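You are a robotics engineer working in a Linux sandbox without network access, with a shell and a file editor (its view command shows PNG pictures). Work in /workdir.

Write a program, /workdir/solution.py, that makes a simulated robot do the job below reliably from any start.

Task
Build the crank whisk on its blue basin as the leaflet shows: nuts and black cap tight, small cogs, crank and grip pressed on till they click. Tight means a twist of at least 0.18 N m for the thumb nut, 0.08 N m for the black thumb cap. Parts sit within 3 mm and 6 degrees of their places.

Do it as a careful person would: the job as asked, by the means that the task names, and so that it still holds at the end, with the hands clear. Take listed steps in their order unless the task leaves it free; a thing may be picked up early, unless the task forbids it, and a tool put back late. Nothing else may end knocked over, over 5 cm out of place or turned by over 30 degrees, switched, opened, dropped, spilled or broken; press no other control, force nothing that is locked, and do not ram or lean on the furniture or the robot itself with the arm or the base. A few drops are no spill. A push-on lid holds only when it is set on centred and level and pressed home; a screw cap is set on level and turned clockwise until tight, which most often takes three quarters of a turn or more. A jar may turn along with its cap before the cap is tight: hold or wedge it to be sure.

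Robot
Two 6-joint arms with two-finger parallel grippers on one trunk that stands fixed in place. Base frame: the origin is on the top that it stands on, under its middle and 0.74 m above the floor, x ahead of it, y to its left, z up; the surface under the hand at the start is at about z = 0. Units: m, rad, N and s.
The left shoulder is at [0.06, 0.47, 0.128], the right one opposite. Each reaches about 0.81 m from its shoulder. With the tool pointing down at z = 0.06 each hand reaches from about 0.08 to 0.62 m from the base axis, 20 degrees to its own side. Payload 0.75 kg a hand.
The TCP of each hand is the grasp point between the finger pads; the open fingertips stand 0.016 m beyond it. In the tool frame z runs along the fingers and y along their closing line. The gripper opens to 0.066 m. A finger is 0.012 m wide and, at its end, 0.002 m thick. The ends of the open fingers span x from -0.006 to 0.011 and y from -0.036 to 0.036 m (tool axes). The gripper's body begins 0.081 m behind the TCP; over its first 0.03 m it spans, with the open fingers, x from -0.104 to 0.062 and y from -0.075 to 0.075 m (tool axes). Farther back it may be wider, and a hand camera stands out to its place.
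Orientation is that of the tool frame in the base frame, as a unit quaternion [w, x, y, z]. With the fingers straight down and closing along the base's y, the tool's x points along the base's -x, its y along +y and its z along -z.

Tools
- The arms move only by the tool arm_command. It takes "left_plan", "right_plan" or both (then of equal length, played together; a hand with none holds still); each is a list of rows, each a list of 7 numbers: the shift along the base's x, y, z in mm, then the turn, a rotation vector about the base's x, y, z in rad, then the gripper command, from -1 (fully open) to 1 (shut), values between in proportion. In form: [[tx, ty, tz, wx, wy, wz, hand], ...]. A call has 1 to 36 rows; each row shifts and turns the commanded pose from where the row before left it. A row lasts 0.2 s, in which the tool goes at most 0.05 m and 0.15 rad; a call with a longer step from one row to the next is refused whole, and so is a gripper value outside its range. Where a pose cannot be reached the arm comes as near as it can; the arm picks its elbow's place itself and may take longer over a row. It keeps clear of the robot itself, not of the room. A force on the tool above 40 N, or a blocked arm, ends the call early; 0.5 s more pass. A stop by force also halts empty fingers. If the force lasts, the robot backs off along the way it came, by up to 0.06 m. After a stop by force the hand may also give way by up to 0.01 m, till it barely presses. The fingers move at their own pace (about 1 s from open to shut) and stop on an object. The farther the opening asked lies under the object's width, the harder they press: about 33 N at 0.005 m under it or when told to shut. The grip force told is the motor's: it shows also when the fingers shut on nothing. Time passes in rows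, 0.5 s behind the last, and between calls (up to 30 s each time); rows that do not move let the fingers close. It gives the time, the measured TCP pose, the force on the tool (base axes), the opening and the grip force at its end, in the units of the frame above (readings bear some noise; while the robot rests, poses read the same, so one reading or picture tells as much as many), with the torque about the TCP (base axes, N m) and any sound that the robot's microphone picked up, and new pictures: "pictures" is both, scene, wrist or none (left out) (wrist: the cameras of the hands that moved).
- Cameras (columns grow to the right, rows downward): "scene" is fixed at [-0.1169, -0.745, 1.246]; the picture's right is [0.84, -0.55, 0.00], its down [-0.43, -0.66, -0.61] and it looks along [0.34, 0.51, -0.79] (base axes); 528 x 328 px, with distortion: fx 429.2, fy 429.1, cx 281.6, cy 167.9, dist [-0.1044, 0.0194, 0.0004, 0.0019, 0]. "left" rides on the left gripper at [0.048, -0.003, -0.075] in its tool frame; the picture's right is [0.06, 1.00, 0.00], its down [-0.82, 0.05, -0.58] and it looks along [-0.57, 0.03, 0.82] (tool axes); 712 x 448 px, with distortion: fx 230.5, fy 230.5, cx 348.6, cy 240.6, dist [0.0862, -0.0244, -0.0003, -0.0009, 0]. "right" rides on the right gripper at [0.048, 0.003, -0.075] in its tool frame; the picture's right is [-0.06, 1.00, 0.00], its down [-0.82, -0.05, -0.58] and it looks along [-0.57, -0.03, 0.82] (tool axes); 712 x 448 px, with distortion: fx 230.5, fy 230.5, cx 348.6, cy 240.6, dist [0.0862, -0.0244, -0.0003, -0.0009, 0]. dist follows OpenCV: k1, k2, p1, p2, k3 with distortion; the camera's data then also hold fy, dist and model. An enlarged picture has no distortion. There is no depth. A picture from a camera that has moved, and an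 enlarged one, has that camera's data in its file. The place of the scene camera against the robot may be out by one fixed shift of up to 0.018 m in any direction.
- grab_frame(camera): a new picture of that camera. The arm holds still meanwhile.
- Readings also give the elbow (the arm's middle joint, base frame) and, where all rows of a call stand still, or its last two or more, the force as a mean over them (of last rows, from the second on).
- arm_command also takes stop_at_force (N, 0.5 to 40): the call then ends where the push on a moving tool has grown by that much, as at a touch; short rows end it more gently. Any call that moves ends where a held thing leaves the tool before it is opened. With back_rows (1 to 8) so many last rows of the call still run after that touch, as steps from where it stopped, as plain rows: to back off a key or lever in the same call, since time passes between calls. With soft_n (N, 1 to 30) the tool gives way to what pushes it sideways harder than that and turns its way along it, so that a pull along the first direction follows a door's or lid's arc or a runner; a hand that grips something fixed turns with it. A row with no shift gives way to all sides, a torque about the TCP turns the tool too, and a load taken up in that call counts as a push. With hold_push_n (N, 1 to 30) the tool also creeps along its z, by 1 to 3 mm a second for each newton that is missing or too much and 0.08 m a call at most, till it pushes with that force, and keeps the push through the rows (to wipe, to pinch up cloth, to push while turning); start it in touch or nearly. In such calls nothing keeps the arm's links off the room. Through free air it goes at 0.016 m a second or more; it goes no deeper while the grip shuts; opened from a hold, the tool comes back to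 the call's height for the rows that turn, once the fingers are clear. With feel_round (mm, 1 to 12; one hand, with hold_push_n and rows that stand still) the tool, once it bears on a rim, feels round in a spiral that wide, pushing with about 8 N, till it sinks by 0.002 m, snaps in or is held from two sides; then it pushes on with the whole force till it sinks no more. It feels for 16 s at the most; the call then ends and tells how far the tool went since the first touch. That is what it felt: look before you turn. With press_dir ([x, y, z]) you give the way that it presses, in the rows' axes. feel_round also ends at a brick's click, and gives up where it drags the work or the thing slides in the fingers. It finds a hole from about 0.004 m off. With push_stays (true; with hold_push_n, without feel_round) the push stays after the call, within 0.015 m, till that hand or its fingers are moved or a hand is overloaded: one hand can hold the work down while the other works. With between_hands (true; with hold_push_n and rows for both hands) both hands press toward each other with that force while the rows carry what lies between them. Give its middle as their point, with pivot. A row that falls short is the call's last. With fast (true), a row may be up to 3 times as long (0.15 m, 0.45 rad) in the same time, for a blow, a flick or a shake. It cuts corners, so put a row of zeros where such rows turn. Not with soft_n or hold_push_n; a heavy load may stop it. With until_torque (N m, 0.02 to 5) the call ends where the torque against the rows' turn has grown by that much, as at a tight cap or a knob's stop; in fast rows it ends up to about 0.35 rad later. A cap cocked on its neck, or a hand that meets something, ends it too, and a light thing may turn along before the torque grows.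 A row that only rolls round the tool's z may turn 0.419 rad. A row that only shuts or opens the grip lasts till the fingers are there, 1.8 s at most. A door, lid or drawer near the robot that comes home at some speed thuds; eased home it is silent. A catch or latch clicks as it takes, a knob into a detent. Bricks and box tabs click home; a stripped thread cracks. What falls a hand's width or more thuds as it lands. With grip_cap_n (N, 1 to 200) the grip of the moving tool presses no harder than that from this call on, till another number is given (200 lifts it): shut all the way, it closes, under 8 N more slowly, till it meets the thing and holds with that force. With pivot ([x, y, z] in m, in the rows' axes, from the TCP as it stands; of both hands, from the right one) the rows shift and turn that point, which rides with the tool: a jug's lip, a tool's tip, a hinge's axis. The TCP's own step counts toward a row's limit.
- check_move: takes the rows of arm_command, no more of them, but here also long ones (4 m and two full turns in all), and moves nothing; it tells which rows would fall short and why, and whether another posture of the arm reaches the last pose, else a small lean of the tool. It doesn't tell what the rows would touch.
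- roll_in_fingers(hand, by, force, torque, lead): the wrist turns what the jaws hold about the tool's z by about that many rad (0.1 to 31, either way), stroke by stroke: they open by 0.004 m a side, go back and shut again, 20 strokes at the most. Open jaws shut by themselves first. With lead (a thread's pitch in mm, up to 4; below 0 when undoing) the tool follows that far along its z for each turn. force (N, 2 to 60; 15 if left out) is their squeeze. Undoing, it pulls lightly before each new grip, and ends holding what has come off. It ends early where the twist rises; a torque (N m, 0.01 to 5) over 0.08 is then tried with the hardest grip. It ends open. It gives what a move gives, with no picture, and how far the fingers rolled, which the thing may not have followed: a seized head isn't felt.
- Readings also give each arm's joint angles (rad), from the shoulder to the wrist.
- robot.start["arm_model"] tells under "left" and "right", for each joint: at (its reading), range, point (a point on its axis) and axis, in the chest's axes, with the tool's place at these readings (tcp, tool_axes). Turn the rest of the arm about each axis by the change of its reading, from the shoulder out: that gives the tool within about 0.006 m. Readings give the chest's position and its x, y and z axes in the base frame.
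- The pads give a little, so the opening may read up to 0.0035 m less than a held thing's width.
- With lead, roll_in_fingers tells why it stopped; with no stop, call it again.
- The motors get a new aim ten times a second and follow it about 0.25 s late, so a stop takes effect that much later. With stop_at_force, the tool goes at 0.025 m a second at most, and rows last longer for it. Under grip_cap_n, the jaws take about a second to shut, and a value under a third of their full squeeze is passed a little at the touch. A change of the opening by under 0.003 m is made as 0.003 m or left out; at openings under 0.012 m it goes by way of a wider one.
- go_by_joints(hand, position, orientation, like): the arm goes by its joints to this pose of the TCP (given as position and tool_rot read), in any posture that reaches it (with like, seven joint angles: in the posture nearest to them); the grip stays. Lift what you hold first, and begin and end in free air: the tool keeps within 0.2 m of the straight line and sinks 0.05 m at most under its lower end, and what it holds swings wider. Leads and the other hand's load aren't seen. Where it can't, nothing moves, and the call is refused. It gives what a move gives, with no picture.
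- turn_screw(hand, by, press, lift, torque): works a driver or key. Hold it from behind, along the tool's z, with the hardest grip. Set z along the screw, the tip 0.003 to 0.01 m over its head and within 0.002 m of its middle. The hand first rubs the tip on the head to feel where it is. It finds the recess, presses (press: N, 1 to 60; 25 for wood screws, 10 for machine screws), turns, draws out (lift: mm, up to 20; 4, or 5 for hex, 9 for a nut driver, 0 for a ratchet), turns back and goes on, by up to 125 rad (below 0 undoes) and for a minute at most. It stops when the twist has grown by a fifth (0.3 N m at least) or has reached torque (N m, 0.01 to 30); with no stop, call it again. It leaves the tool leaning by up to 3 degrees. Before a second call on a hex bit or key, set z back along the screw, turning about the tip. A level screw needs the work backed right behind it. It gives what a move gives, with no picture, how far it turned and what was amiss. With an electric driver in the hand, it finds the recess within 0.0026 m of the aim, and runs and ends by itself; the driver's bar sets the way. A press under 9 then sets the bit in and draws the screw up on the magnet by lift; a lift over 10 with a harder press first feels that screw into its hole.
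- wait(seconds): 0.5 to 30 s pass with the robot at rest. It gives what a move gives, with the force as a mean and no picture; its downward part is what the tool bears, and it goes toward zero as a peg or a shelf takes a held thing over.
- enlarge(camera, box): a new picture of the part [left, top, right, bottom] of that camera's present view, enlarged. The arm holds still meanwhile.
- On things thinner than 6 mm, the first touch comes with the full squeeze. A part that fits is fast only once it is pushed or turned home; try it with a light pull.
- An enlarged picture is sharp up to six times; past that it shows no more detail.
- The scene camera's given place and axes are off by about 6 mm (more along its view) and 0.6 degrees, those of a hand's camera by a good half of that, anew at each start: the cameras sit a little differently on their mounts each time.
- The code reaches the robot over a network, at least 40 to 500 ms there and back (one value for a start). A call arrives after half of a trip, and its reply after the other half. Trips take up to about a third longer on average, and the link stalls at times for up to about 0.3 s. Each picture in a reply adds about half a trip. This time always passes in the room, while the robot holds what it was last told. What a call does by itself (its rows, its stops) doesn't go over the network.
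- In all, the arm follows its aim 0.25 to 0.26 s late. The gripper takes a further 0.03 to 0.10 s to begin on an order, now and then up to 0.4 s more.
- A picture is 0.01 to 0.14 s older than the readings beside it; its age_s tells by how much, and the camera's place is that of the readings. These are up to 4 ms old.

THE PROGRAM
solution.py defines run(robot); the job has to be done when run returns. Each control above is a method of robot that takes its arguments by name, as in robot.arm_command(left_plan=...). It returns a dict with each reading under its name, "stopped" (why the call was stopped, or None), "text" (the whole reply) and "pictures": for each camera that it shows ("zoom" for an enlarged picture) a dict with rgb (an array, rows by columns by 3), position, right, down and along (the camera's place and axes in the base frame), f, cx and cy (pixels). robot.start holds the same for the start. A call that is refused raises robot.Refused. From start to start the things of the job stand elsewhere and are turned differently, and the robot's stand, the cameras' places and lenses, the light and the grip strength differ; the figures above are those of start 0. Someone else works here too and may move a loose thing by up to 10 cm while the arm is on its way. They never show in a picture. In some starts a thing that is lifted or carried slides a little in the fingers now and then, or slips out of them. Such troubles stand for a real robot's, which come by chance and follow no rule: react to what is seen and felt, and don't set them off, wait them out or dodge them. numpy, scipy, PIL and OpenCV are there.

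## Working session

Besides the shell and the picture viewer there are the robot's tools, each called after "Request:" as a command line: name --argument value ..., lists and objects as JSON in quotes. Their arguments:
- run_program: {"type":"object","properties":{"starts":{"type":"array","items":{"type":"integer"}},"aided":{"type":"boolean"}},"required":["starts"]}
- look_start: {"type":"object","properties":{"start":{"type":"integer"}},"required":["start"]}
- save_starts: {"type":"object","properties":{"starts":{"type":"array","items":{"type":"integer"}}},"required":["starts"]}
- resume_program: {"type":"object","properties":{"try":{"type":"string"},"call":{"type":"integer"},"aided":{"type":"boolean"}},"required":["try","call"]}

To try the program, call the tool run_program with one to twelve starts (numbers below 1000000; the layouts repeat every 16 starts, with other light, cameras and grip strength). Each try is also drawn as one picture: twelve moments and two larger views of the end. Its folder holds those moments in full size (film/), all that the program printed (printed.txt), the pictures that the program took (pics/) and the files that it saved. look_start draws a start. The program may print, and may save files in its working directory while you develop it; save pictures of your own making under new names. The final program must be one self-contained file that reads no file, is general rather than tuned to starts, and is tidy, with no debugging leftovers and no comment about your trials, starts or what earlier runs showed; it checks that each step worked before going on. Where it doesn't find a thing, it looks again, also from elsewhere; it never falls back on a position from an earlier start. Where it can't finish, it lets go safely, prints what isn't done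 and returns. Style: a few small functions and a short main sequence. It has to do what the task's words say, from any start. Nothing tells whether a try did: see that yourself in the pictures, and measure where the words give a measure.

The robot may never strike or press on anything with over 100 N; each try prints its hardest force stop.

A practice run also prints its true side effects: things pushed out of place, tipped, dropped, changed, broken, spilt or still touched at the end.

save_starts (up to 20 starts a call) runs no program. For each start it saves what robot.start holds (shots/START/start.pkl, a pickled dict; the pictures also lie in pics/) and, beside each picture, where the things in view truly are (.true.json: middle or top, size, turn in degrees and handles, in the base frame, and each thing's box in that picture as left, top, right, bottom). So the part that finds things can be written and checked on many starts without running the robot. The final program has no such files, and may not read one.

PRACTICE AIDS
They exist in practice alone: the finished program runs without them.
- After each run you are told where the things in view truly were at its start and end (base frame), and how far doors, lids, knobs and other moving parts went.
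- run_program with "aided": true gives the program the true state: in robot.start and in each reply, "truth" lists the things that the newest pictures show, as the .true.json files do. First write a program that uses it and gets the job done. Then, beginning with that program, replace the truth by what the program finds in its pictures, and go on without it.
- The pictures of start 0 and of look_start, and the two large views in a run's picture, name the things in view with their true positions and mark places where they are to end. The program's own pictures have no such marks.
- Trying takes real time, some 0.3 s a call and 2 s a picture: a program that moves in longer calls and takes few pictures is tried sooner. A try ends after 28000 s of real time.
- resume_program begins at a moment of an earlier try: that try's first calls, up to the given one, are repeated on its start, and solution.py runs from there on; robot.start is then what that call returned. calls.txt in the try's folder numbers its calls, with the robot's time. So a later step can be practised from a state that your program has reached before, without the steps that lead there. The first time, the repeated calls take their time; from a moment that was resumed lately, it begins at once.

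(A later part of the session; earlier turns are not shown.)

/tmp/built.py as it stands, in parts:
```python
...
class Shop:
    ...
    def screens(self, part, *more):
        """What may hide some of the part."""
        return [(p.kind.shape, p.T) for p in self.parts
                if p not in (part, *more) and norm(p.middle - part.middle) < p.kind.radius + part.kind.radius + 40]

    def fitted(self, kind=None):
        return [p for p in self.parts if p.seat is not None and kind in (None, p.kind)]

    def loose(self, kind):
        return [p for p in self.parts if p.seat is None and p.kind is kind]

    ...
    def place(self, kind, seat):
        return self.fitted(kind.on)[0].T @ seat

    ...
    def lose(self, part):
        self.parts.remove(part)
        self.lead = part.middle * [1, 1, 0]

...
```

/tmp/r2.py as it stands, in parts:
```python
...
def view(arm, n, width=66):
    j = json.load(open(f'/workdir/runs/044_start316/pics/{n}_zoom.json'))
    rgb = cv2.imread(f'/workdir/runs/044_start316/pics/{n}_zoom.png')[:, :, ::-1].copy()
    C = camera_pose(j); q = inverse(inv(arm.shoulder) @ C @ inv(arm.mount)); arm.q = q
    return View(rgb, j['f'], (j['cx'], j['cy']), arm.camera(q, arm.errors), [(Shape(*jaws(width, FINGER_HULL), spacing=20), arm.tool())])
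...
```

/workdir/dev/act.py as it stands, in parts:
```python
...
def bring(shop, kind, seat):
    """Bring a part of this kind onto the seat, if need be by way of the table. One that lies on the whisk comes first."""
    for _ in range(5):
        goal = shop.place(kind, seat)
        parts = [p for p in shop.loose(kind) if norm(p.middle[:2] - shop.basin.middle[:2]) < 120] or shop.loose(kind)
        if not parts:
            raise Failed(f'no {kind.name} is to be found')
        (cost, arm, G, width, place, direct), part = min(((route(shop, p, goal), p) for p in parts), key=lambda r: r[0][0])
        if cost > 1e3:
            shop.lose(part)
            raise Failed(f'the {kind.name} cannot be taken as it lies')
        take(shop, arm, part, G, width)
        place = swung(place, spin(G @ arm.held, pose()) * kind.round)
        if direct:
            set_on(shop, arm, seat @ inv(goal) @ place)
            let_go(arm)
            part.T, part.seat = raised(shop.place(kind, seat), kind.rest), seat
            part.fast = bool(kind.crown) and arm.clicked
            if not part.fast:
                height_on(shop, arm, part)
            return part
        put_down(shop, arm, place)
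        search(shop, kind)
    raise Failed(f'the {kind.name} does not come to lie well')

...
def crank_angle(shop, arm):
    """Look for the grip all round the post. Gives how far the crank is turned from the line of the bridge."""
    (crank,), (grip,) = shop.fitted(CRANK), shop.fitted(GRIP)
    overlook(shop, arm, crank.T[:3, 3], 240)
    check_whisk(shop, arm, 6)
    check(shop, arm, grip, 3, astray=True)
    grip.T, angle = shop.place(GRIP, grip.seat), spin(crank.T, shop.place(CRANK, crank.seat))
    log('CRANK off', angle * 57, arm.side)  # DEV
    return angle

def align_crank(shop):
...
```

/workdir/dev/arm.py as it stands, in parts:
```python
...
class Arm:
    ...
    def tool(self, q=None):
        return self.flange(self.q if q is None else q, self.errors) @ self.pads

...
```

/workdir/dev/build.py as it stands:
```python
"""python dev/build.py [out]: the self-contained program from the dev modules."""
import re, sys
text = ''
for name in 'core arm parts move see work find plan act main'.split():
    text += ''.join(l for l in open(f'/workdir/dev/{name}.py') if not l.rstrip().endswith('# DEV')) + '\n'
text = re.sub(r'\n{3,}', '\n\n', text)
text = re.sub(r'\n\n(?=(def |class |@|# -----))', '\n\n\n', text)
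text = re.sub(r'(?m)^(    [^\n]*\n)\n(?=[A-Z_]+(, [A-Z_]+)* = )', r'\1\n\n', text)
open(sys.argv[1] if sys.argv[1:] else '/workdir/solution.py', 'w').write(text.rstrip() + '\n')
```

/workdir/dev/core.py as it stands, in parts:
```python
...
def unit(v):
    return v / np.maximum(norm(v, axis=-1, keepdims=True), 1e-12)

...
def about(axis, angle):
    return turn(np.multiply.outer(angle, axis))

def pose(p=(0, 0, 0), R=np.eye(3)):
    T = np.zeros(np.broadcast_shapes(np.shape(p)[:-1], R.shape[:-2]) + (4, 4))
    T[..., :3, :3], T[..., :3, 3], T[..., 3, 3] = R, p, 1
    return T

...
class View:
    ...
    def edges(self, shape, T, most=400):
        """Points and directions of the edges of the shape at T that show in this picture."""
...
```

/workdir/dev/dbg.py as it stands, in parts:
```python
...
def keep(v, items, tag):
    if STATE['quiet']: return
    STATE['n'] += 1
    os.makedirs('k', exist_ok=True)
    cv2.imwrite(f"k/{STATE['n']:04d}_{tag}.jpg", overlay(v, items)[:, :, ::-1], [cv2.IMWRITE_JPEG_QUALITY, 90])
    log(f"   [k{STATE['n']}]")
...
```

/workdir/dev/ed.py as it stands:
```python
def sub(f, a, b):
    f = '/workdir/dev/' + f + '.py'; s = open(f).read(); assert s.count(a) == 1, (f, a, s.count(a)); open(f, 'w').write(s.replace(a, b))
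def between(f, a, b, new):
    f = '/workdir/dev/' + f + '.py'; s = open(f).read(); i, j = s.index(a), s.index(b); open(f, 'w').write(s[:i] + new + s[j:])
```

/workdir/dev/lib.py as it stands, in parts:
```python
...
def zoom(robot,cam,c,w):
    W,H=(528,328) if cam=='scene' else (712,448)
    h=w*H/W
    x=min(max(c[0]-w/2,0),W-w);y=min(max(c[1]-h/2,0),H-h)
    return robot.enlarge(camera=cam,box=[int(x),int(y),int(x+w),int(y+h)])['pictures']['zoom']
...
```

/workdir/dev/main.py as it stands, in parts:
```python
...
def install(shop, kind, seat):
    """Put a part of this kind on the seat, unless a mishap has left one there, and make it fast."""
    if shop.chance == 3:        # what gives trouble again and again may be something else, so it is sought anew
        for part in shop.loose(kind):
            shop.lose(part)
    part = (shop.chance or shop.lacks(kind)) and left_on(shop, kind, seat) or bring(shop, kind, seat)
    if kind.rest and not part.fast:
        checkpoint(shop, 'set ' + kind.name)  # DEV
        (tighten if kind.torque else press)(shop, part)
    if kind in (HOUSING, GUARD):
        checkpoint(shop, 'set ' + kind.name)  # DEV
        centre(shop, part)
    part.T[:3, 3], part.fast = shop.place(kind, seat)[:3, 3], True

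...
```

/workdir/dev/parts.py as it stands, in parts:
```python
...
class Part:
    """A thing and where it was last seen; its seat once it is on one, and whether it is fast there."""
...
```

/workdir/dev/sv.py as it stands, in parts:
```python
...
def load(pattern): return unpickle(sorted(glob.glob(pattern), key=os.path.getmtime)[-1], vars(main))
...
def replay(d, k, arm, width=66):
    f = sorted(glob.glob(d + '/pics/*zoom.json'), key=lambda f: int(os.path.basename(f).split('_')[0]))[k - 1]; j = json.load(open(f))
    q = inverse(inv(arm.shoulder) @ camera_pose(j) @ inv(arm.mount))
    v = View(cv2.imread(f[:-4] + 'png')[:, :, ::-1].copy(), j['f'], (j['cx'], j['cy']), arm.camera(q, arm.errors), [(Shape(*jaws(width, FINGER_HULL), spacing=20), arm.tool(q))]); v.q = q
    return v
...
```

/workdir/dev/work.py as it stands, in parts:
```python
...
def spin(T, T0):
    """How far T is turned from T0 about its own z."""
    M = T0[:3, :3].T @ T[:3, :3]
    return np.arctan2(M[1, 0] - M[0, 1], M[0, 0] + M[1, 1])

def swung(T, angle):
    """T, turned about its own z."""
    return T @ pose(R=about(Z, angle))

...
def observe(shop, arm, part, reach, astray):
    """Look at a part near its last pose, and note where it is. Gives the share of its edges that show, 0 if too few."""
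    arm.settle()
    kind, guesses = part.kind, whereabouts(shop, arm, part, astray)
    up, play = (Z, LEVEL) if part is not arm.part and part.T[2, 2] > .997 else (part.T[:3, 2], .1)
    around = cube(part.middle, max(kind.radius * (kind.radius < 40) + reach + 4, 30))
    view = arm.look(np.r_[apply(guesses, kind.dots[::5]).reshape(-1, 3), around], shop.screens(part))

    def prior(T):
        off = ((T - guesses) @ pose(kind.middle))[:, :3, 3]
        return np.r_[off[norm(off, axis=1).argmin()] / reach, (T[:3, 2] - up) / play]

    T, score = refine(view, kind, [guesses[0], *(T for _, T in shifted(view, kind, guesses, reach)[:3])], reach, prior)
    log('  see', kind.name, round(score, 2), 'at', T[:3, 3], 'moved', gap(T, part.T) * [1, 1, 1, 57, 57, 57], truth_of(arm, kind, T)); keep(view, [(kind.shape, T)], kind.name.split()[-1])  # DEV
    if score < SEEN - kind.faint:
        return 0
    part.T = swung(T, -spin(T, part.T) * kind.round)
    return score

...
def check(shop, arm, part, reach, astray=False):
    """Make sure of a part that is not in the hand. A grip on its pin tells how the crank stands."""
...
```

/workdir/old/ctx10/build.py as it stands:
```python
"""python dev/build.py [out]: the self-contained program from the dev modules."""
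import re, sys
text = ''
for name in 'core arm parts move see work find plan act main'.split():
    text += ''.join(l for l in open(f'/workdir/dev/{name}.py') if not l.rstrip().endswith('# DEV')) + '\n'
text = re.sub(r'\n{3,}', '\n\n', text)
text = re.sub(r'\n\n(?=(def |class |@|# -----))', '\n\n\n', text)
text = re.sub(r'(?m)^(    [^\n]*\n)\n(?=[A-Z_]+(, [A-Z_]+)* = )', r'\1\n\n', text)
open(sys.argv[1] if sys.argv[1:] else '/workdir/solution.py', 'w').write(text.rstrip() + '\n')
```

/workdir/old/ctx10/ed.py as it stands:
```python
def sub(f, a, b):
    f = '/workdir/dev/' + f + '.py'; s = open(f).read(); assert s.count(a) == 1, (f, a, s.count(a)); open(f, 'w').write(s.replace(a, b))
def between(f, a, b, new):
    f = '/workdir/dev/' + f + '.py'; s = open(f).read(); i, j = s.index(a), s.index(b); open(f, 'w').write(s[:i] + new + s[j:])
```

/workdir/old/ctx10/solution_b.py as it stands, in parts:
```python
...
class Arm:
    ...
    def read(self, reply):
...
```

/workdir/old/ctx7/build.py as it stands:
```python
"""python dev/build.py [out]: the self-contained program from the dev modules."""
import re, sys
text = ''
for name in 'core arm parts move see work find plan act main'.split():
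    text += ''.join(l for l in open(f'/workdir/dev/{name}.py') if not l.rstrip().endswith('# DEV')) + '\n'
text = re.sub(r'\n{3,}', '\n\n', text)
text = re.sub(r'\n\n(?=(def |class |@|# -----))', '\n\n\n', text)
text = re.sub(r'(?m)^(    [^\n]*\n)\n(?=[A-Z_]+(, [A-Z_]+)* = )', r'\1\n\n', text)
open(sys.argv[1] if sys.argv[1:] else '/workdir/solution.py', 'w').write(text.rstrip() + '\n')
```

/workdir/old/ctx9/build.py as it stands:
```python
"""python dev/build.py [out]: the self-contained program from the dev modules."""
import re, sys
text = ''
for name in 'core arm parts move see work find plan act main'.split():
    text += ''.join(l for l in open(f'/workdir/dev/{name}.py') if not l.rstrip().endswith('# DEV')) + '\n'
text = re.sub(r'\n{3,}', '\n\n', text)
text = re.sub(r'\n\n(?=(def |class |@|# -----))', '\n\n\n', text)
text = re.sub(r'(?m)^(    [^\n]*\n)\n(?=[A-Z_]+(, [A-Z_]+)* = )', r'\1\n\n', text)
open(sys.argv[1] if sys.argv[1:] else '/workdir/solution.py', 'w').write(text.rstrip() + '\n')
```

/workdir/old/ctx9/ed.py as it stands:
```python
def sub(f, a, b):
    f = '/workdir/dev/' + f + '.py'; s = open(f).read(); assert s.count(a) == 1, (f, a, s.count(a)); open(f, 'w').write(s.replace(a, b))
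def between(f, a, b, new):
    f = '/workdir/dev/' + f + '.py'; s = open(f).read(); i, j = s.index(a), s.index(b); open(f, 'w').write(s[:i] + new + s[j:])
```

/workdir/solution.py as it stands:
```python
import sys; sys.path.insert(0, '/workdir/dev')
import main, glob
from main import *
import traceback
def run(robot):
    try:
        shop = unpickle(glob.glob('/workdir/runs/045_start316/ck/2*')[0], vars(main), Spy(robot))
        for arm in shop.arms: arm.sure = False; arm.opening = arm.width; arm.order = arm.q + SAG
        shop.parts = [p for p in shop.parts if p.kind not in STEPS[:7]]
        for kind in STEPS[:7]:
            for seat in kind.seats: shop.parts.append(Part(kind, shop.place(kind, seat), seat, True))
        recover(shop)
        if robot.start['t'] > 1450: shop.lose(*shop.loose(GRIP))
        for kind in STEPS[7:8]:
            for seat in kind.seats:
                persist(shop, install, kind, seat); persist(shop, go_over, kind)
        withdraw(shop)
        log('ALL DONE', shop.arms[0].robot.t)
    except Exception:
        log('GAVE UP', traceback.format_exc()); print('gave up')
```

View /tmp/m.png

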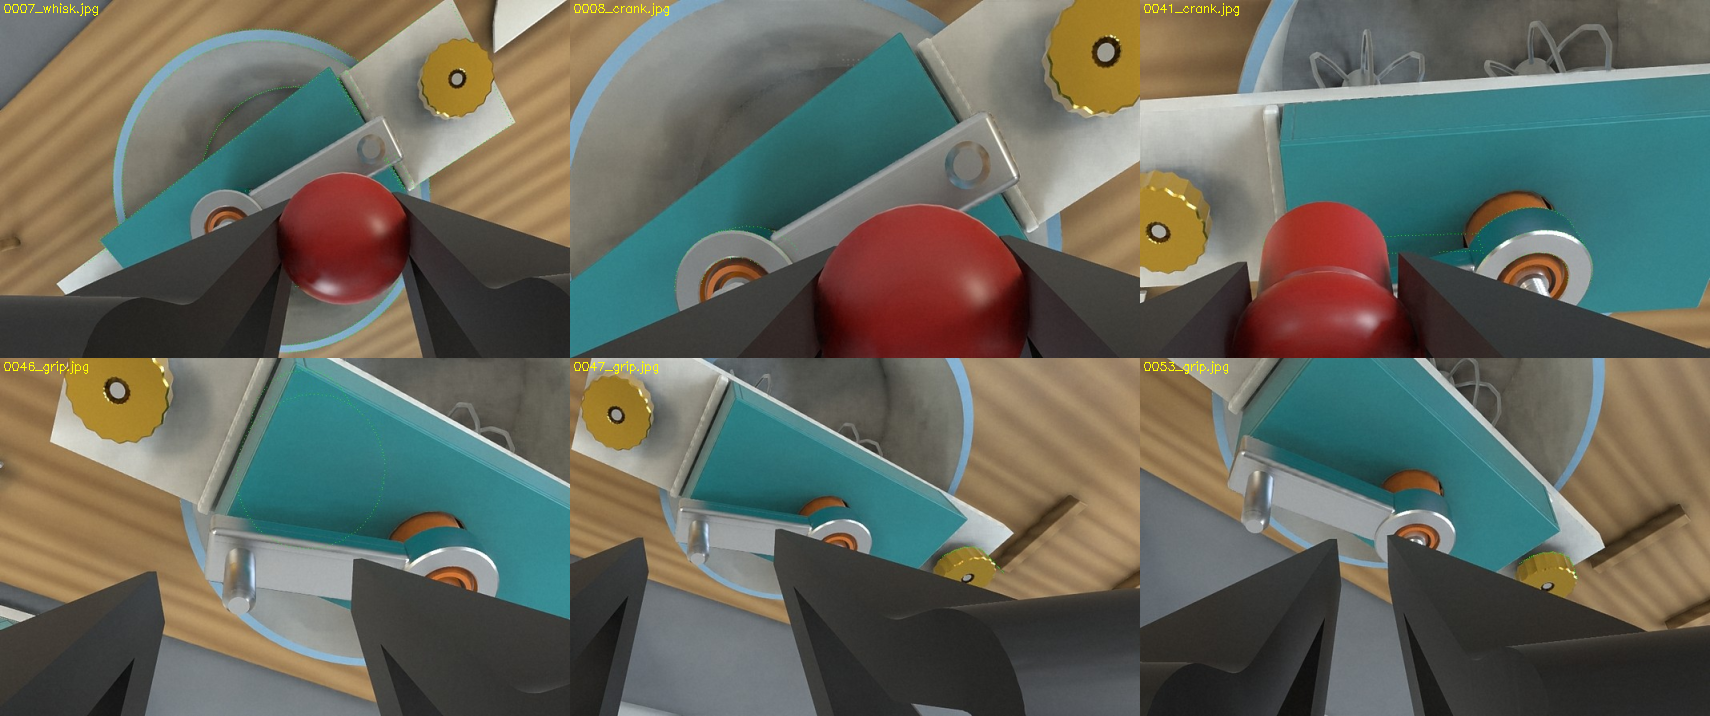

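```bash
cd /workdir; cat > /tmp/e4.py <<'EOF'
from ed import *
sub('work', '''shop.screens(part))

    def prior(T):
        off =''', '''shop.screens(part))
    if part.seat is not None and kind in (CRANK, GRIP):        # swung out of sight, the little that shows would fit too easily
        shown = np.array([len(view.edges(kind.shape, T, 100)[0]) for T in guesses])
        guesses = guesses[shown >= .75 * shown[0]]

    def prior(T):
        off =''')
sub('act', '''    """Look for the grip all round the post. Gives how far the crank is turned from the line of the bridge."""
    (crank,), (grip,) = shop.fitted(CRANK), shop.fitted(GRIP)
''', '''    """Look for the grip, or the bare crank, all round the post. Gives how far it is turned from the line of the bridge."""
    (crank,), grips = shop.fitted(CRANK), shop.fitted(GRIP)
''')
sub('act', '''    check(shop, arm, grip, 3, astray=True)
    grip.T, angle = shop.place(GRIP, grip.seat), spin(crank.T, shop.place(CRANK, crank.seat))
    log('CRANK off', angle * 57, arm.side)  # DEV
    return angle
''', '''    check(shop, arm, *grips or [crank], 3, astray=True)
    for grip in grips:
        grip.T = shop.place(GRIP, grip.seat)
    log('CRANK off', spin(crank.T, shop.place(CRANK, crank.seat)) * 57, arm.side)  # DEV
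    return spin(crank.T, shop.place(CRANK, crank.seat))
''')
sub('main', '''            shop.lose(part)
    part = (shop.chance''', '''            shop.lose(part)
    if kind is GRIP:
        crank_angle(shop, shop.arms[1])
    part = (shop.chance''')
EOF
dev/py /tmp/e4.py; cat > /tmp/r6.py <<'EOF'
from sv import *
import main, work
from main import *
work.log = lambda *a: print('   ', *[round(x,2) if isinstance(x,float) else x for x in a]); work.keep = lambda *a: None
def case(d, k, basin, yaw, crank_yaw, held=None, width=23.3, kind=CRANK, astray=False):
    shop = load('/workdir/runs/045_start316/ck/2*'); arm = shop.arms[1]
    shop.parts = [p for p in shop.parts if p.kind not in STEPS[:7]]
    shop.basin.T = pose([*basin, 12], about(Z, np.radians(yaw)))
    for kd in STEPS[:7]:
        for seat in kd.seats: shop.parts.append(Part(kd, shop.place(kd, seat), seat, True))
    crank, = shop.fitted(CRANK); crank.T = swung(crank.T, np.radians(crank_yaw)); grip, = shop.loose(GRIP)
    v = replay(d, k, arm, width); arm.q = v.q; arm.settle = lambda: None
    if held:
        z = unit(np.array(held[1])); x = unit(np.cross(Y, z)); grip.T = arm.tool() @ pose(held[0], np.array([x, np.cross(z, x), z]).T); arm.part = grip
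    else:
        grip.T, grip.seat = shop.place(GRIP, GRIP.seats[0]), GRIP.seats[0]
    def look(P, screens): v.screens = v.screens[:1] + screens; return v
    arm.look = look
    print(k, crank_yaw, work.observe(shop, arm, crank if kind is CRANK else grip, 2 if kind is CRANK else 4, astray))
d = '/workdir/runs/046_start316'
print(len(glob.glob(d + '/pics/*zoom.json')), len(glob.glob(d + '/k/*')))
off = len(glob.glob(d + '/pics/*zoom.json')) - len(glob.glob(d + '/k/*'))
for cy in (0, -4, -10, 6, 14): case(d, 8 + off, (-.42, -2.36), -1.7, cy, ([-2.07, .79, 25.14], [.3, -.04, -.95]))
for cy in (-30, 14): case(d, 41 + off, (.23, -2.11), -1.8, cy, ([3.3, -.05, 28.47], [-.14, -.01, -.99]), 24)
case(d, 47 + off, (-.55, -1.66), -1.8, 0, None, 34, GRIP, True)
case(d, 53 + off, (-.21, -1.23), -1.8, -25, None, 10, GRIP, True)
EOF
dev/py /tmp/r6.py 2>&1 | cut -c1-170
```

```text
151 151
      see crank 0.83 at [  1.    -4.6  159.47] moved [ 1.42 -2.24  1.97 -0.03  0.11 -4.31] 
8 0 0.8336890685361722
      see crank 0.81 at [  1.03  -4.51 159.31] moved [ 1.45 -2.15  1.81  0.12  0.08 -0.34] 
8 -4 0.8139395320755506
      see crank 0.83 at [  1.01  -4.59 159.45] moved [ 1.43 -2.23  1.95  0.    0.11  5.63] 
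8 -10 0.8299553922149906
      see crank 0.83 at [  1.    -4.6  159.47] moved [  1.42  -2.24   1.97  -0.03   0.1  -10.28] 
8 6 0.8333255037055102
      see crank 0.81 at [  1.03  -4.52 159.31] moved [  1.45  -2.16   1.81   0.11   0.09 -18.25] 
8 14 0.8142380648644909
      see crank 0.44 at [  0.75  -1.2  156.82] moved [ 0.52  0.91 -0.68  0.04 -0.06 15.36] 
41 -30 0.4383790474480473
      see crank 0.87 at [  0.09  -1.65 157.99] moved [-0.14  0.46  0.49  0.03 -0.07 17.44] 
41 14 0.8653156609987958
      see grip 0.3 at [-23.73 -56.56 166.13] moved [-21.46  -0.23   0.13   0.32   0.05 -21.73] 
47 0 0
      see grip 0.2 at [-32.69 -49.27 164.76] moved [ -7.81   0.78  -1.24   0.02   0.01 -11.48] 
53 -25 0
```

```bash
cd /workdir; cat > /tmp/e5.py <<'EOF'
from ed import *
sub('main', '''    if kind is GRIP:
        crank_angle(shop, shop.arms[1])
    part = (shop.chance''', '''    part = (shop.chance''')
sub('act', '''comes first."""
    for _ in range(5):
''', '''comes first."""
    if kind is GRIP:
        crank_angle(shop, shop.arms[1])
    for _ in range(5):
''')
EOF
dev/py /tmp/e5.py
```

```text
(no output)
```

Request:
resume_program --try "044_start316" --call 942 --aided true

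```text
start 316: the program ran to its end; ended at 1510 s after 84 calls; force stops 0; side effects: none; picture: runs/047_start316/film.png
truly, at the start (base frame, m): eared whisking basin middle [0.345, -0.05, 0.072], turned -90.0 degrees; whisk bridge middle [0.335, 0.25, 0.061], turned -90.0 degrees; wire beater middle [0.44, 0.15, 0.068], turned -90.0 degrees; wire beater middle [0.26, 0.144, 0.068], turned -97.0 degrees; splash guard middle [0.457, -0.275, 0.027], turned -90.0 degrees; splash guard middle [0.367, -0.275, 0.027], turned -90.0 degrees; drive cog middle [0.301, -0.352, 0.038], turned -5.0 degrees; cog housing middle [0.311, -0.497, 0.026], turned 158.0 degrees; small cog middle [0.217, -0.093, 0.022], turned -50.0 degrees; thumb nut middle [0.154, -0.003, 0.013], turned -80.0 degrees; small cog middle [0.218, -0.292, 0.022], turned -55.0 degrees; thumb nut middle [0.452, 0.263, 0.02], turned -16.0 degrees; crank arm middle [0.322, -0.408, 0.027], turned -177.0 degrees; black thumb cap middle [0.256, 0.356, 0.021], turned 65.0 degrees; crank grip middle [0.17, -0.206, 0.019], turned 167.0 degrees; whisk leaflet middle [0.63, -0.336, 0.133], turned -89.0 degrees
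truly, at the end (base frame, m): eared whisking basin middle [0.345, -0.051, 0.072], turned -92.0 degrees; whisk bridge middle [0.345, -0.052, 0.144], turned 88.0 degrees; wire beater middle [0.346, -0.018, 0.08], turned -121.0 degrees; wire beater middle [0.343, -0.086, 0.08], turned -95.0 degrees; splash guard middle [0.457, -0.275, 0.027], turned -90.0 degrees; splash guard middle [0.367, -0.275, 0.027], turned -90.0 degrees; drive cog middle [0.345, -0.052, 0.143], turned -48.0 degrees; cog housing middle [0.345, -0.052, 0.131], turned 88.0 degrees; thumb nut middle [0.342, -0.148, 0.125], turned -114.0 degrees; thumb nut middle [0.348, 0.046, 0.125], turned -135.0 degrees; crank arm middle [0.342, -0.078, 0.172], turned -97.0 degrees; black thumb cap middle [0.256, 0.356, 0.021], turned 65.0 degrees; crank grip middle [0.338, -0.108, 0.185], turned 135.0 degrees; whisk leaflet middle [0.63, -0.336, 0.133], turned -89.0 degrees
```

```bash
cd /workdir; sed 's/  */ /g' runs/047_start316/log.txt | grep -v "relax\|travel" | awk '/^ \[k/{printf "%s", $0; next}{printf "\n%s", substr($0,1,165)}' | head -60
```

```text
 see whisk 0.73 at [ 0.15 -1.25 -0.06] moved [ 0.15 -1.25 -0.06 0.18 0.04 -1.94] | err [ 0.19 -0.44 -0.16] tilt 0.2/0 yaw -92.0 [k1]
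 see whisk 0.62 at [ 0.06 -1.62 -0.25] moved [-0.16 -0.03 -0.2 0.19 0.15 0.21] | err [ 0.22 -0.82 -0.35] tilt 0.2/0 yaw -92.0 [k2]
 see crank 0.79 at [ 0.33 -1.71 159.39] moved [-0.01 0.27 2.14 0.32 0.07 -4.36] | err [0.71 0.65 2.11] tilt 0.3/0 yaw -96.0 [k3]
CRANK off -4.357 right
 route grip 3.512 direct 3.512 right take 2.7 put 0.812 left 0.0 G [-0.38 0. -0.92] 24 to [ -5.5 -56.14 167.59] [ 0. -0.01 1. ]
 see grip 0.95 at [-188.03 -162.71 9.81] moved [-2.2 -2.46 1.14 -1.25 -0.69 -1.17] | err [ 1.64 -0.89 2.09] tilt 52.8/55 yaw 168.0 [k4]
 see grip 0.95 at [-187.98 -162.7 10. ] moved [ 0.05 0.02 0.18 -1.8 -0.41 -0.92] | err [ 1.7 -0.74 2.18] tilt 53.1/55 yaw 168.0 [k5]
 aim 2 0.851 above -0.296
 width 23.6 33.6 held0 [-2.91 0.36 25.13]
 see grip 0.9 at [-189.52 -164.44 41.35] moved [-0.3 0.52 -0.3 -1.67 -1. -2.11] | err [ 1.15 -1.61 2.62] tilt 52.8/55 yaw 166.0 [k6]
 held [-3.01 -0.27 25.34] [ 0.38 0. -0.92] width 23.6
 see grip 0.95 at [ -5.58 -56.74 201.89] moved [-0.11 -0.24 0.19 -0.49 0.27 -3.68] | err [ 0.55 -1.57 2.54] tilt 0.7/3 yaw 140.0 [k7]
 held [-2.89 -0.02 25.18] [ 0.38 -0.01 -0.93] width 23.6
 see whisk 0.71 at [-0.84 -2.76 -0.22] moved [-1.18 -0.78 0.04 0.18 0.17 0.09] | err [-0.66 -1.95 -0.32] tilt 0.3/0 yaw -92.0 [k8]
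 sight [-15 15 0] hidden 0.307 from above 1.0 tight False 0.0
 see whisk 0.73 at [-0.94 -3.05 0.13] moved [-0.43 0.05 0.35 0.15 0.22 0.03] | err [-0.71 -2.2 0.03] tilt 0.3/0 yaw -92.0 [k9]
 see crank 0.83 at [ -0.22 -3.37 159.29] moved [ 0.31 -0.31 -0.48 -0.27 -0.1 -0.06] | err [ 0.16 -0.94 2.12] tilt 0.1/0 yaw -96.0 [k10]
 see grip 0.95 at [ -4.53 -59.55 197.23] moved [-0.03 -0.08 0.04 -0.19 0.02 -3.27] | err [ 0.53 -1.43 2.88] tilt 0.4/2 yaw 139.0 [k11]
 held [-2.85 0.06 25.16] [ 0.38 -0.01 -0.93] width 23.6
 see whisk 0.74 at [-0.86 -2.46 -0.32] moved [-0.33 0.86 -0.44 0.09 0.2 0.02] | err [-0.65 -1.55 -0.42] tilt 0.2/0 yaw -92.0 [k12]
 aim 3 0.386 above 6.137
 lower 0 [-0.6 -0.49 27.14 0.76 -0.84 0.29] lead [ 1. -39. -4. -4. 3. 4.]
 lower 0 [-1.29 -0.83 24.04 0.37 -0.6 0.22] lead [ 0. 0. -8. -5. 2. 2.]
 lower 0 [-0.85 -0.12 20.57 0.06 -0.5 0.17] lead [ 0. 1. -9. -4. 4. -0.]
 lower 0 [-0.24 -0.22 17.51 -0.48 -0.34 0.08] lead [ 1. 1. -6. -2. 0. 0.]
 lower 0 [ 0.07 -0.55 13.27 -1.14 -0.13 0.07] lead [ 1. 1. -7. 0. -1. 1.]
 lower 0 [ 0.18 -0.57 8.64 -1.8 0.07 0.07] lead [-0. -0. -9. 2. -2. 0.]
 lower 0 [ 0.25 -0.9 4.58 -2.41 0.36 -0.08] lead [ 0. -1. -8. 2. -6. -1.]
 see grip 0.95 at [ -5.71 -58.1 171.74] moved [-0.03 -0.12 0.07 -0.29 -0.14 -3.42] | err [ 0.4 -1.24 3.37] tilt 2.7/3 yaw 140.0 [k13]
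 held [-2.78 0.18 25.12] [ 0.38 -0.01 -0.93] width 23.6
 on [ 0.22 -1.02 4.45 -2.68 0.37 -0.08]
 see whisk 0.75 at [-0.41 -2.47 -0.29] moved [ 0.08 0.16 0.03 0.12 0.19 -0.05] | err [-0.21 -1.59 -0.39] tilt 0.2/0 yaw -92.0 [k14]
 see grip 0.95 at [ -6.34 -59.62 169.96] moved [-0.79 -2.48 -2.36 -0.03 0.04 -5.46] | err [-0.34 -1.63 2.61] tilt 0.0/1 yaw 135.0 [k15]
 seated [-0.28 -2.56 4.25 0.02 -0.01 0.23] basin [-0.06 -2.69 -1.63]
== CK set grip call 239 t 1477.8
 handiest right 0.135 10 [-0.08 0.04 -1. ]
PRESS grip right [-0.08 0.04 -1. ]
 see whisk 0.72 at [-1.49 -2.17 0.38] moved [-1.43 0.52 0.67 0.08 0.09 -0.05] | err [-1.4 -1.26 0.28] tilt 0.1/0 yaw -92.0 [k16]
 see grip 0.79 at [ -7.03 -57.93 170.64] moved [ 0.62 1.34 0.02 1.13 -0.16 -3.61] | err [-1.1 -0.29 3.29] tilt 1.1/1 yaw 135.0 [k17]
 see whisk 0.7 at [-0.76 -1.69 0.05] moved [ 0.57 0.64 -0.33 0.17 0.1 -0.02] | err [-0.65 -0.87 -0.05] tilt 0.2/0 yaw -92.0 [k18]
 see grip 0.79 at [ -7.22 -58.02 169.95] moved [-0.91 -0.42 -0.36 0.14 0.16 -4.17] | err [-1.26 -0.43 2.59] tilt 1.3/1 yaw 135.0 [k19]
 aim 1 1.434 above 1.143
 press 12 False [8.7, 11.5, 17.3] [ 2.62 -1.01 39.57]
 >> 1495.6 heard: snap
 press 22 True [7.4, 8.2, 32.3] [ 2.99 -0.39 38.13]
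 see whisk 0.65 at [-0.22 -1.17 0.14] moved [ 0.35 0.84 0.09 0.16 0.19 -0.08] | err [-0.02 -0.34 0.04] tilt 0.3/0 yaw -92.0 [k20]
 see grip 0.84 at [ -6.78 -57.48 168.42] moved [-0.4 -1.69 2.28 -1.05 0.44 -1.23] | err [0.32 0.45 2.07] tilt 0.4/1 yaw 135.0 [k21]
CRANK off -5.115 right
ALL DONE 1510.0
```

```bash
cd /workdir; python dev/build.py; cp solution.py old/ctx10/solution_c.py; diff old/ctx10/solution_b.py solution.py | grep '^>' | cut -c1-140; grep -c "DEV\|checkpoint\|truth\|keep(\| log(" solution.py; python - <<'EOF'
import ast, builtins
src = open('/workdir/solution.py').read(); tree = ast.parse(src)
defined = set(dir(builtins)); used = set()
for n in ast.walk(tree):
    if isinstance(n, (ast.FunctionDef, ast.ClassDef)): defined.add(n.name)
    elif isinstance(n, ast.arg): defined.add(n.arg)
    elif isinstance(n, ast.alias): defined.add((n.asname or n.name).split('.')[0])
    elif isinstance(n, ast.ExceptHandler) and n.name: defined.add(n.name)
    elif isinstance(n, ast.Name): (defined if isinstance(n.ctx, ast.Store) else used).add(n.id)
    elif isinstance(n, ast.Attribute): used.add('.' + n.attr)
print('undefined', {u for u in used if u[0] != '.'} - defined)
print('unused', [n.name for n in ast.walk(tree) if isinstance(n, ast.FunctionDef) and n.name not in used and '.' + n.name not in used])
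print('longest line', max(map(len, src.split('\n'))))
EOF
```

```text
>     colour=(4.4, 1.06, .5), ways=ANY_WAY, holds=[(Z * 16, 24, [0], 0), (Z * 28, 27, [0], 30)],
>     if part.seat is not None and kind in (CRANK, GRIP):        # swung out of sight, the little that shows would fit too easily
>         shown = np.array([len(view.edges(kind.shape, T, 100)[0]) for T in guesses])
>         guesses = guesses[shown >= .75 * shown[0]]
> def check_whisk(shop, arm, reach):
> 
> 
> def check_crank(shop, arm, T):
>     """Make sure of the crank from near the tool pose T, where the hand and the grip in it leave the pin's end in sight."""
>     (crank,), shifts = shop.fitted(CRANK), grid(45, 15)
>     screen = Shape(*jaws(arm.width, FINGER_HULL), *(apply(arm.held, body) for body in GRIP.bodies), spacing=20)
>     T, end = pose(shifts) @ T, crank.dots[CRANK.dots[:, 0] > 25]
>     hidden = np.array([screen.hides(arm.mount[:3, 3], apply(back, end)).mean() for back in inv(T)])
>     tight = laden(arm).clearance(T, shop.cloud(arm.part)) < 4
>     cost = 100 * (np.maximum(hidden, .3) + tight) + norm(shifts, axis=1) / 4 + strain(arm, T)
>     arm.slide(T[cost.argmin()], .4)
>     check_whisk(shop, arm, 3)
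>     check(shop, arm, crank, 2)
>             check_whisk(shop, arm, 4)
>     check_whisk(shop, arm, 6)
>         if kind is GRIP:
>             check_crank(shop, arm, over(kind.narrow + 10) @ inv(arm.held))
>         check_whisk(shop, arm, 3)
>     check_whisk(shop, arm, 6)
>     if kind is GRIP:
>         crank_angle(shop, shop.arms[1])
>         check_whisk(shop, arm, 3)
>     """Look for the grip, or the bare crank, all round the post. Gives how far it is turned from the line of the bridge."""
>     (crank,), grips = shop.fitted(CRANK), shop.fitted(GRIP)
>     check_whisk(shop, arm, 6)
>     check(shop, arm, *grips or [crank], 3, astray=True)
>     for grip in grips:
>         grip.T = shop.place(GRIP, grip.seat)
>     return spin(crank.T, shop.place(CRANK, crank.seat))
0
undefined set()
unused ['__init__', '__init__', '__init__', '__init__', '__init__', '__init__', '__init__']
longest line 132
```

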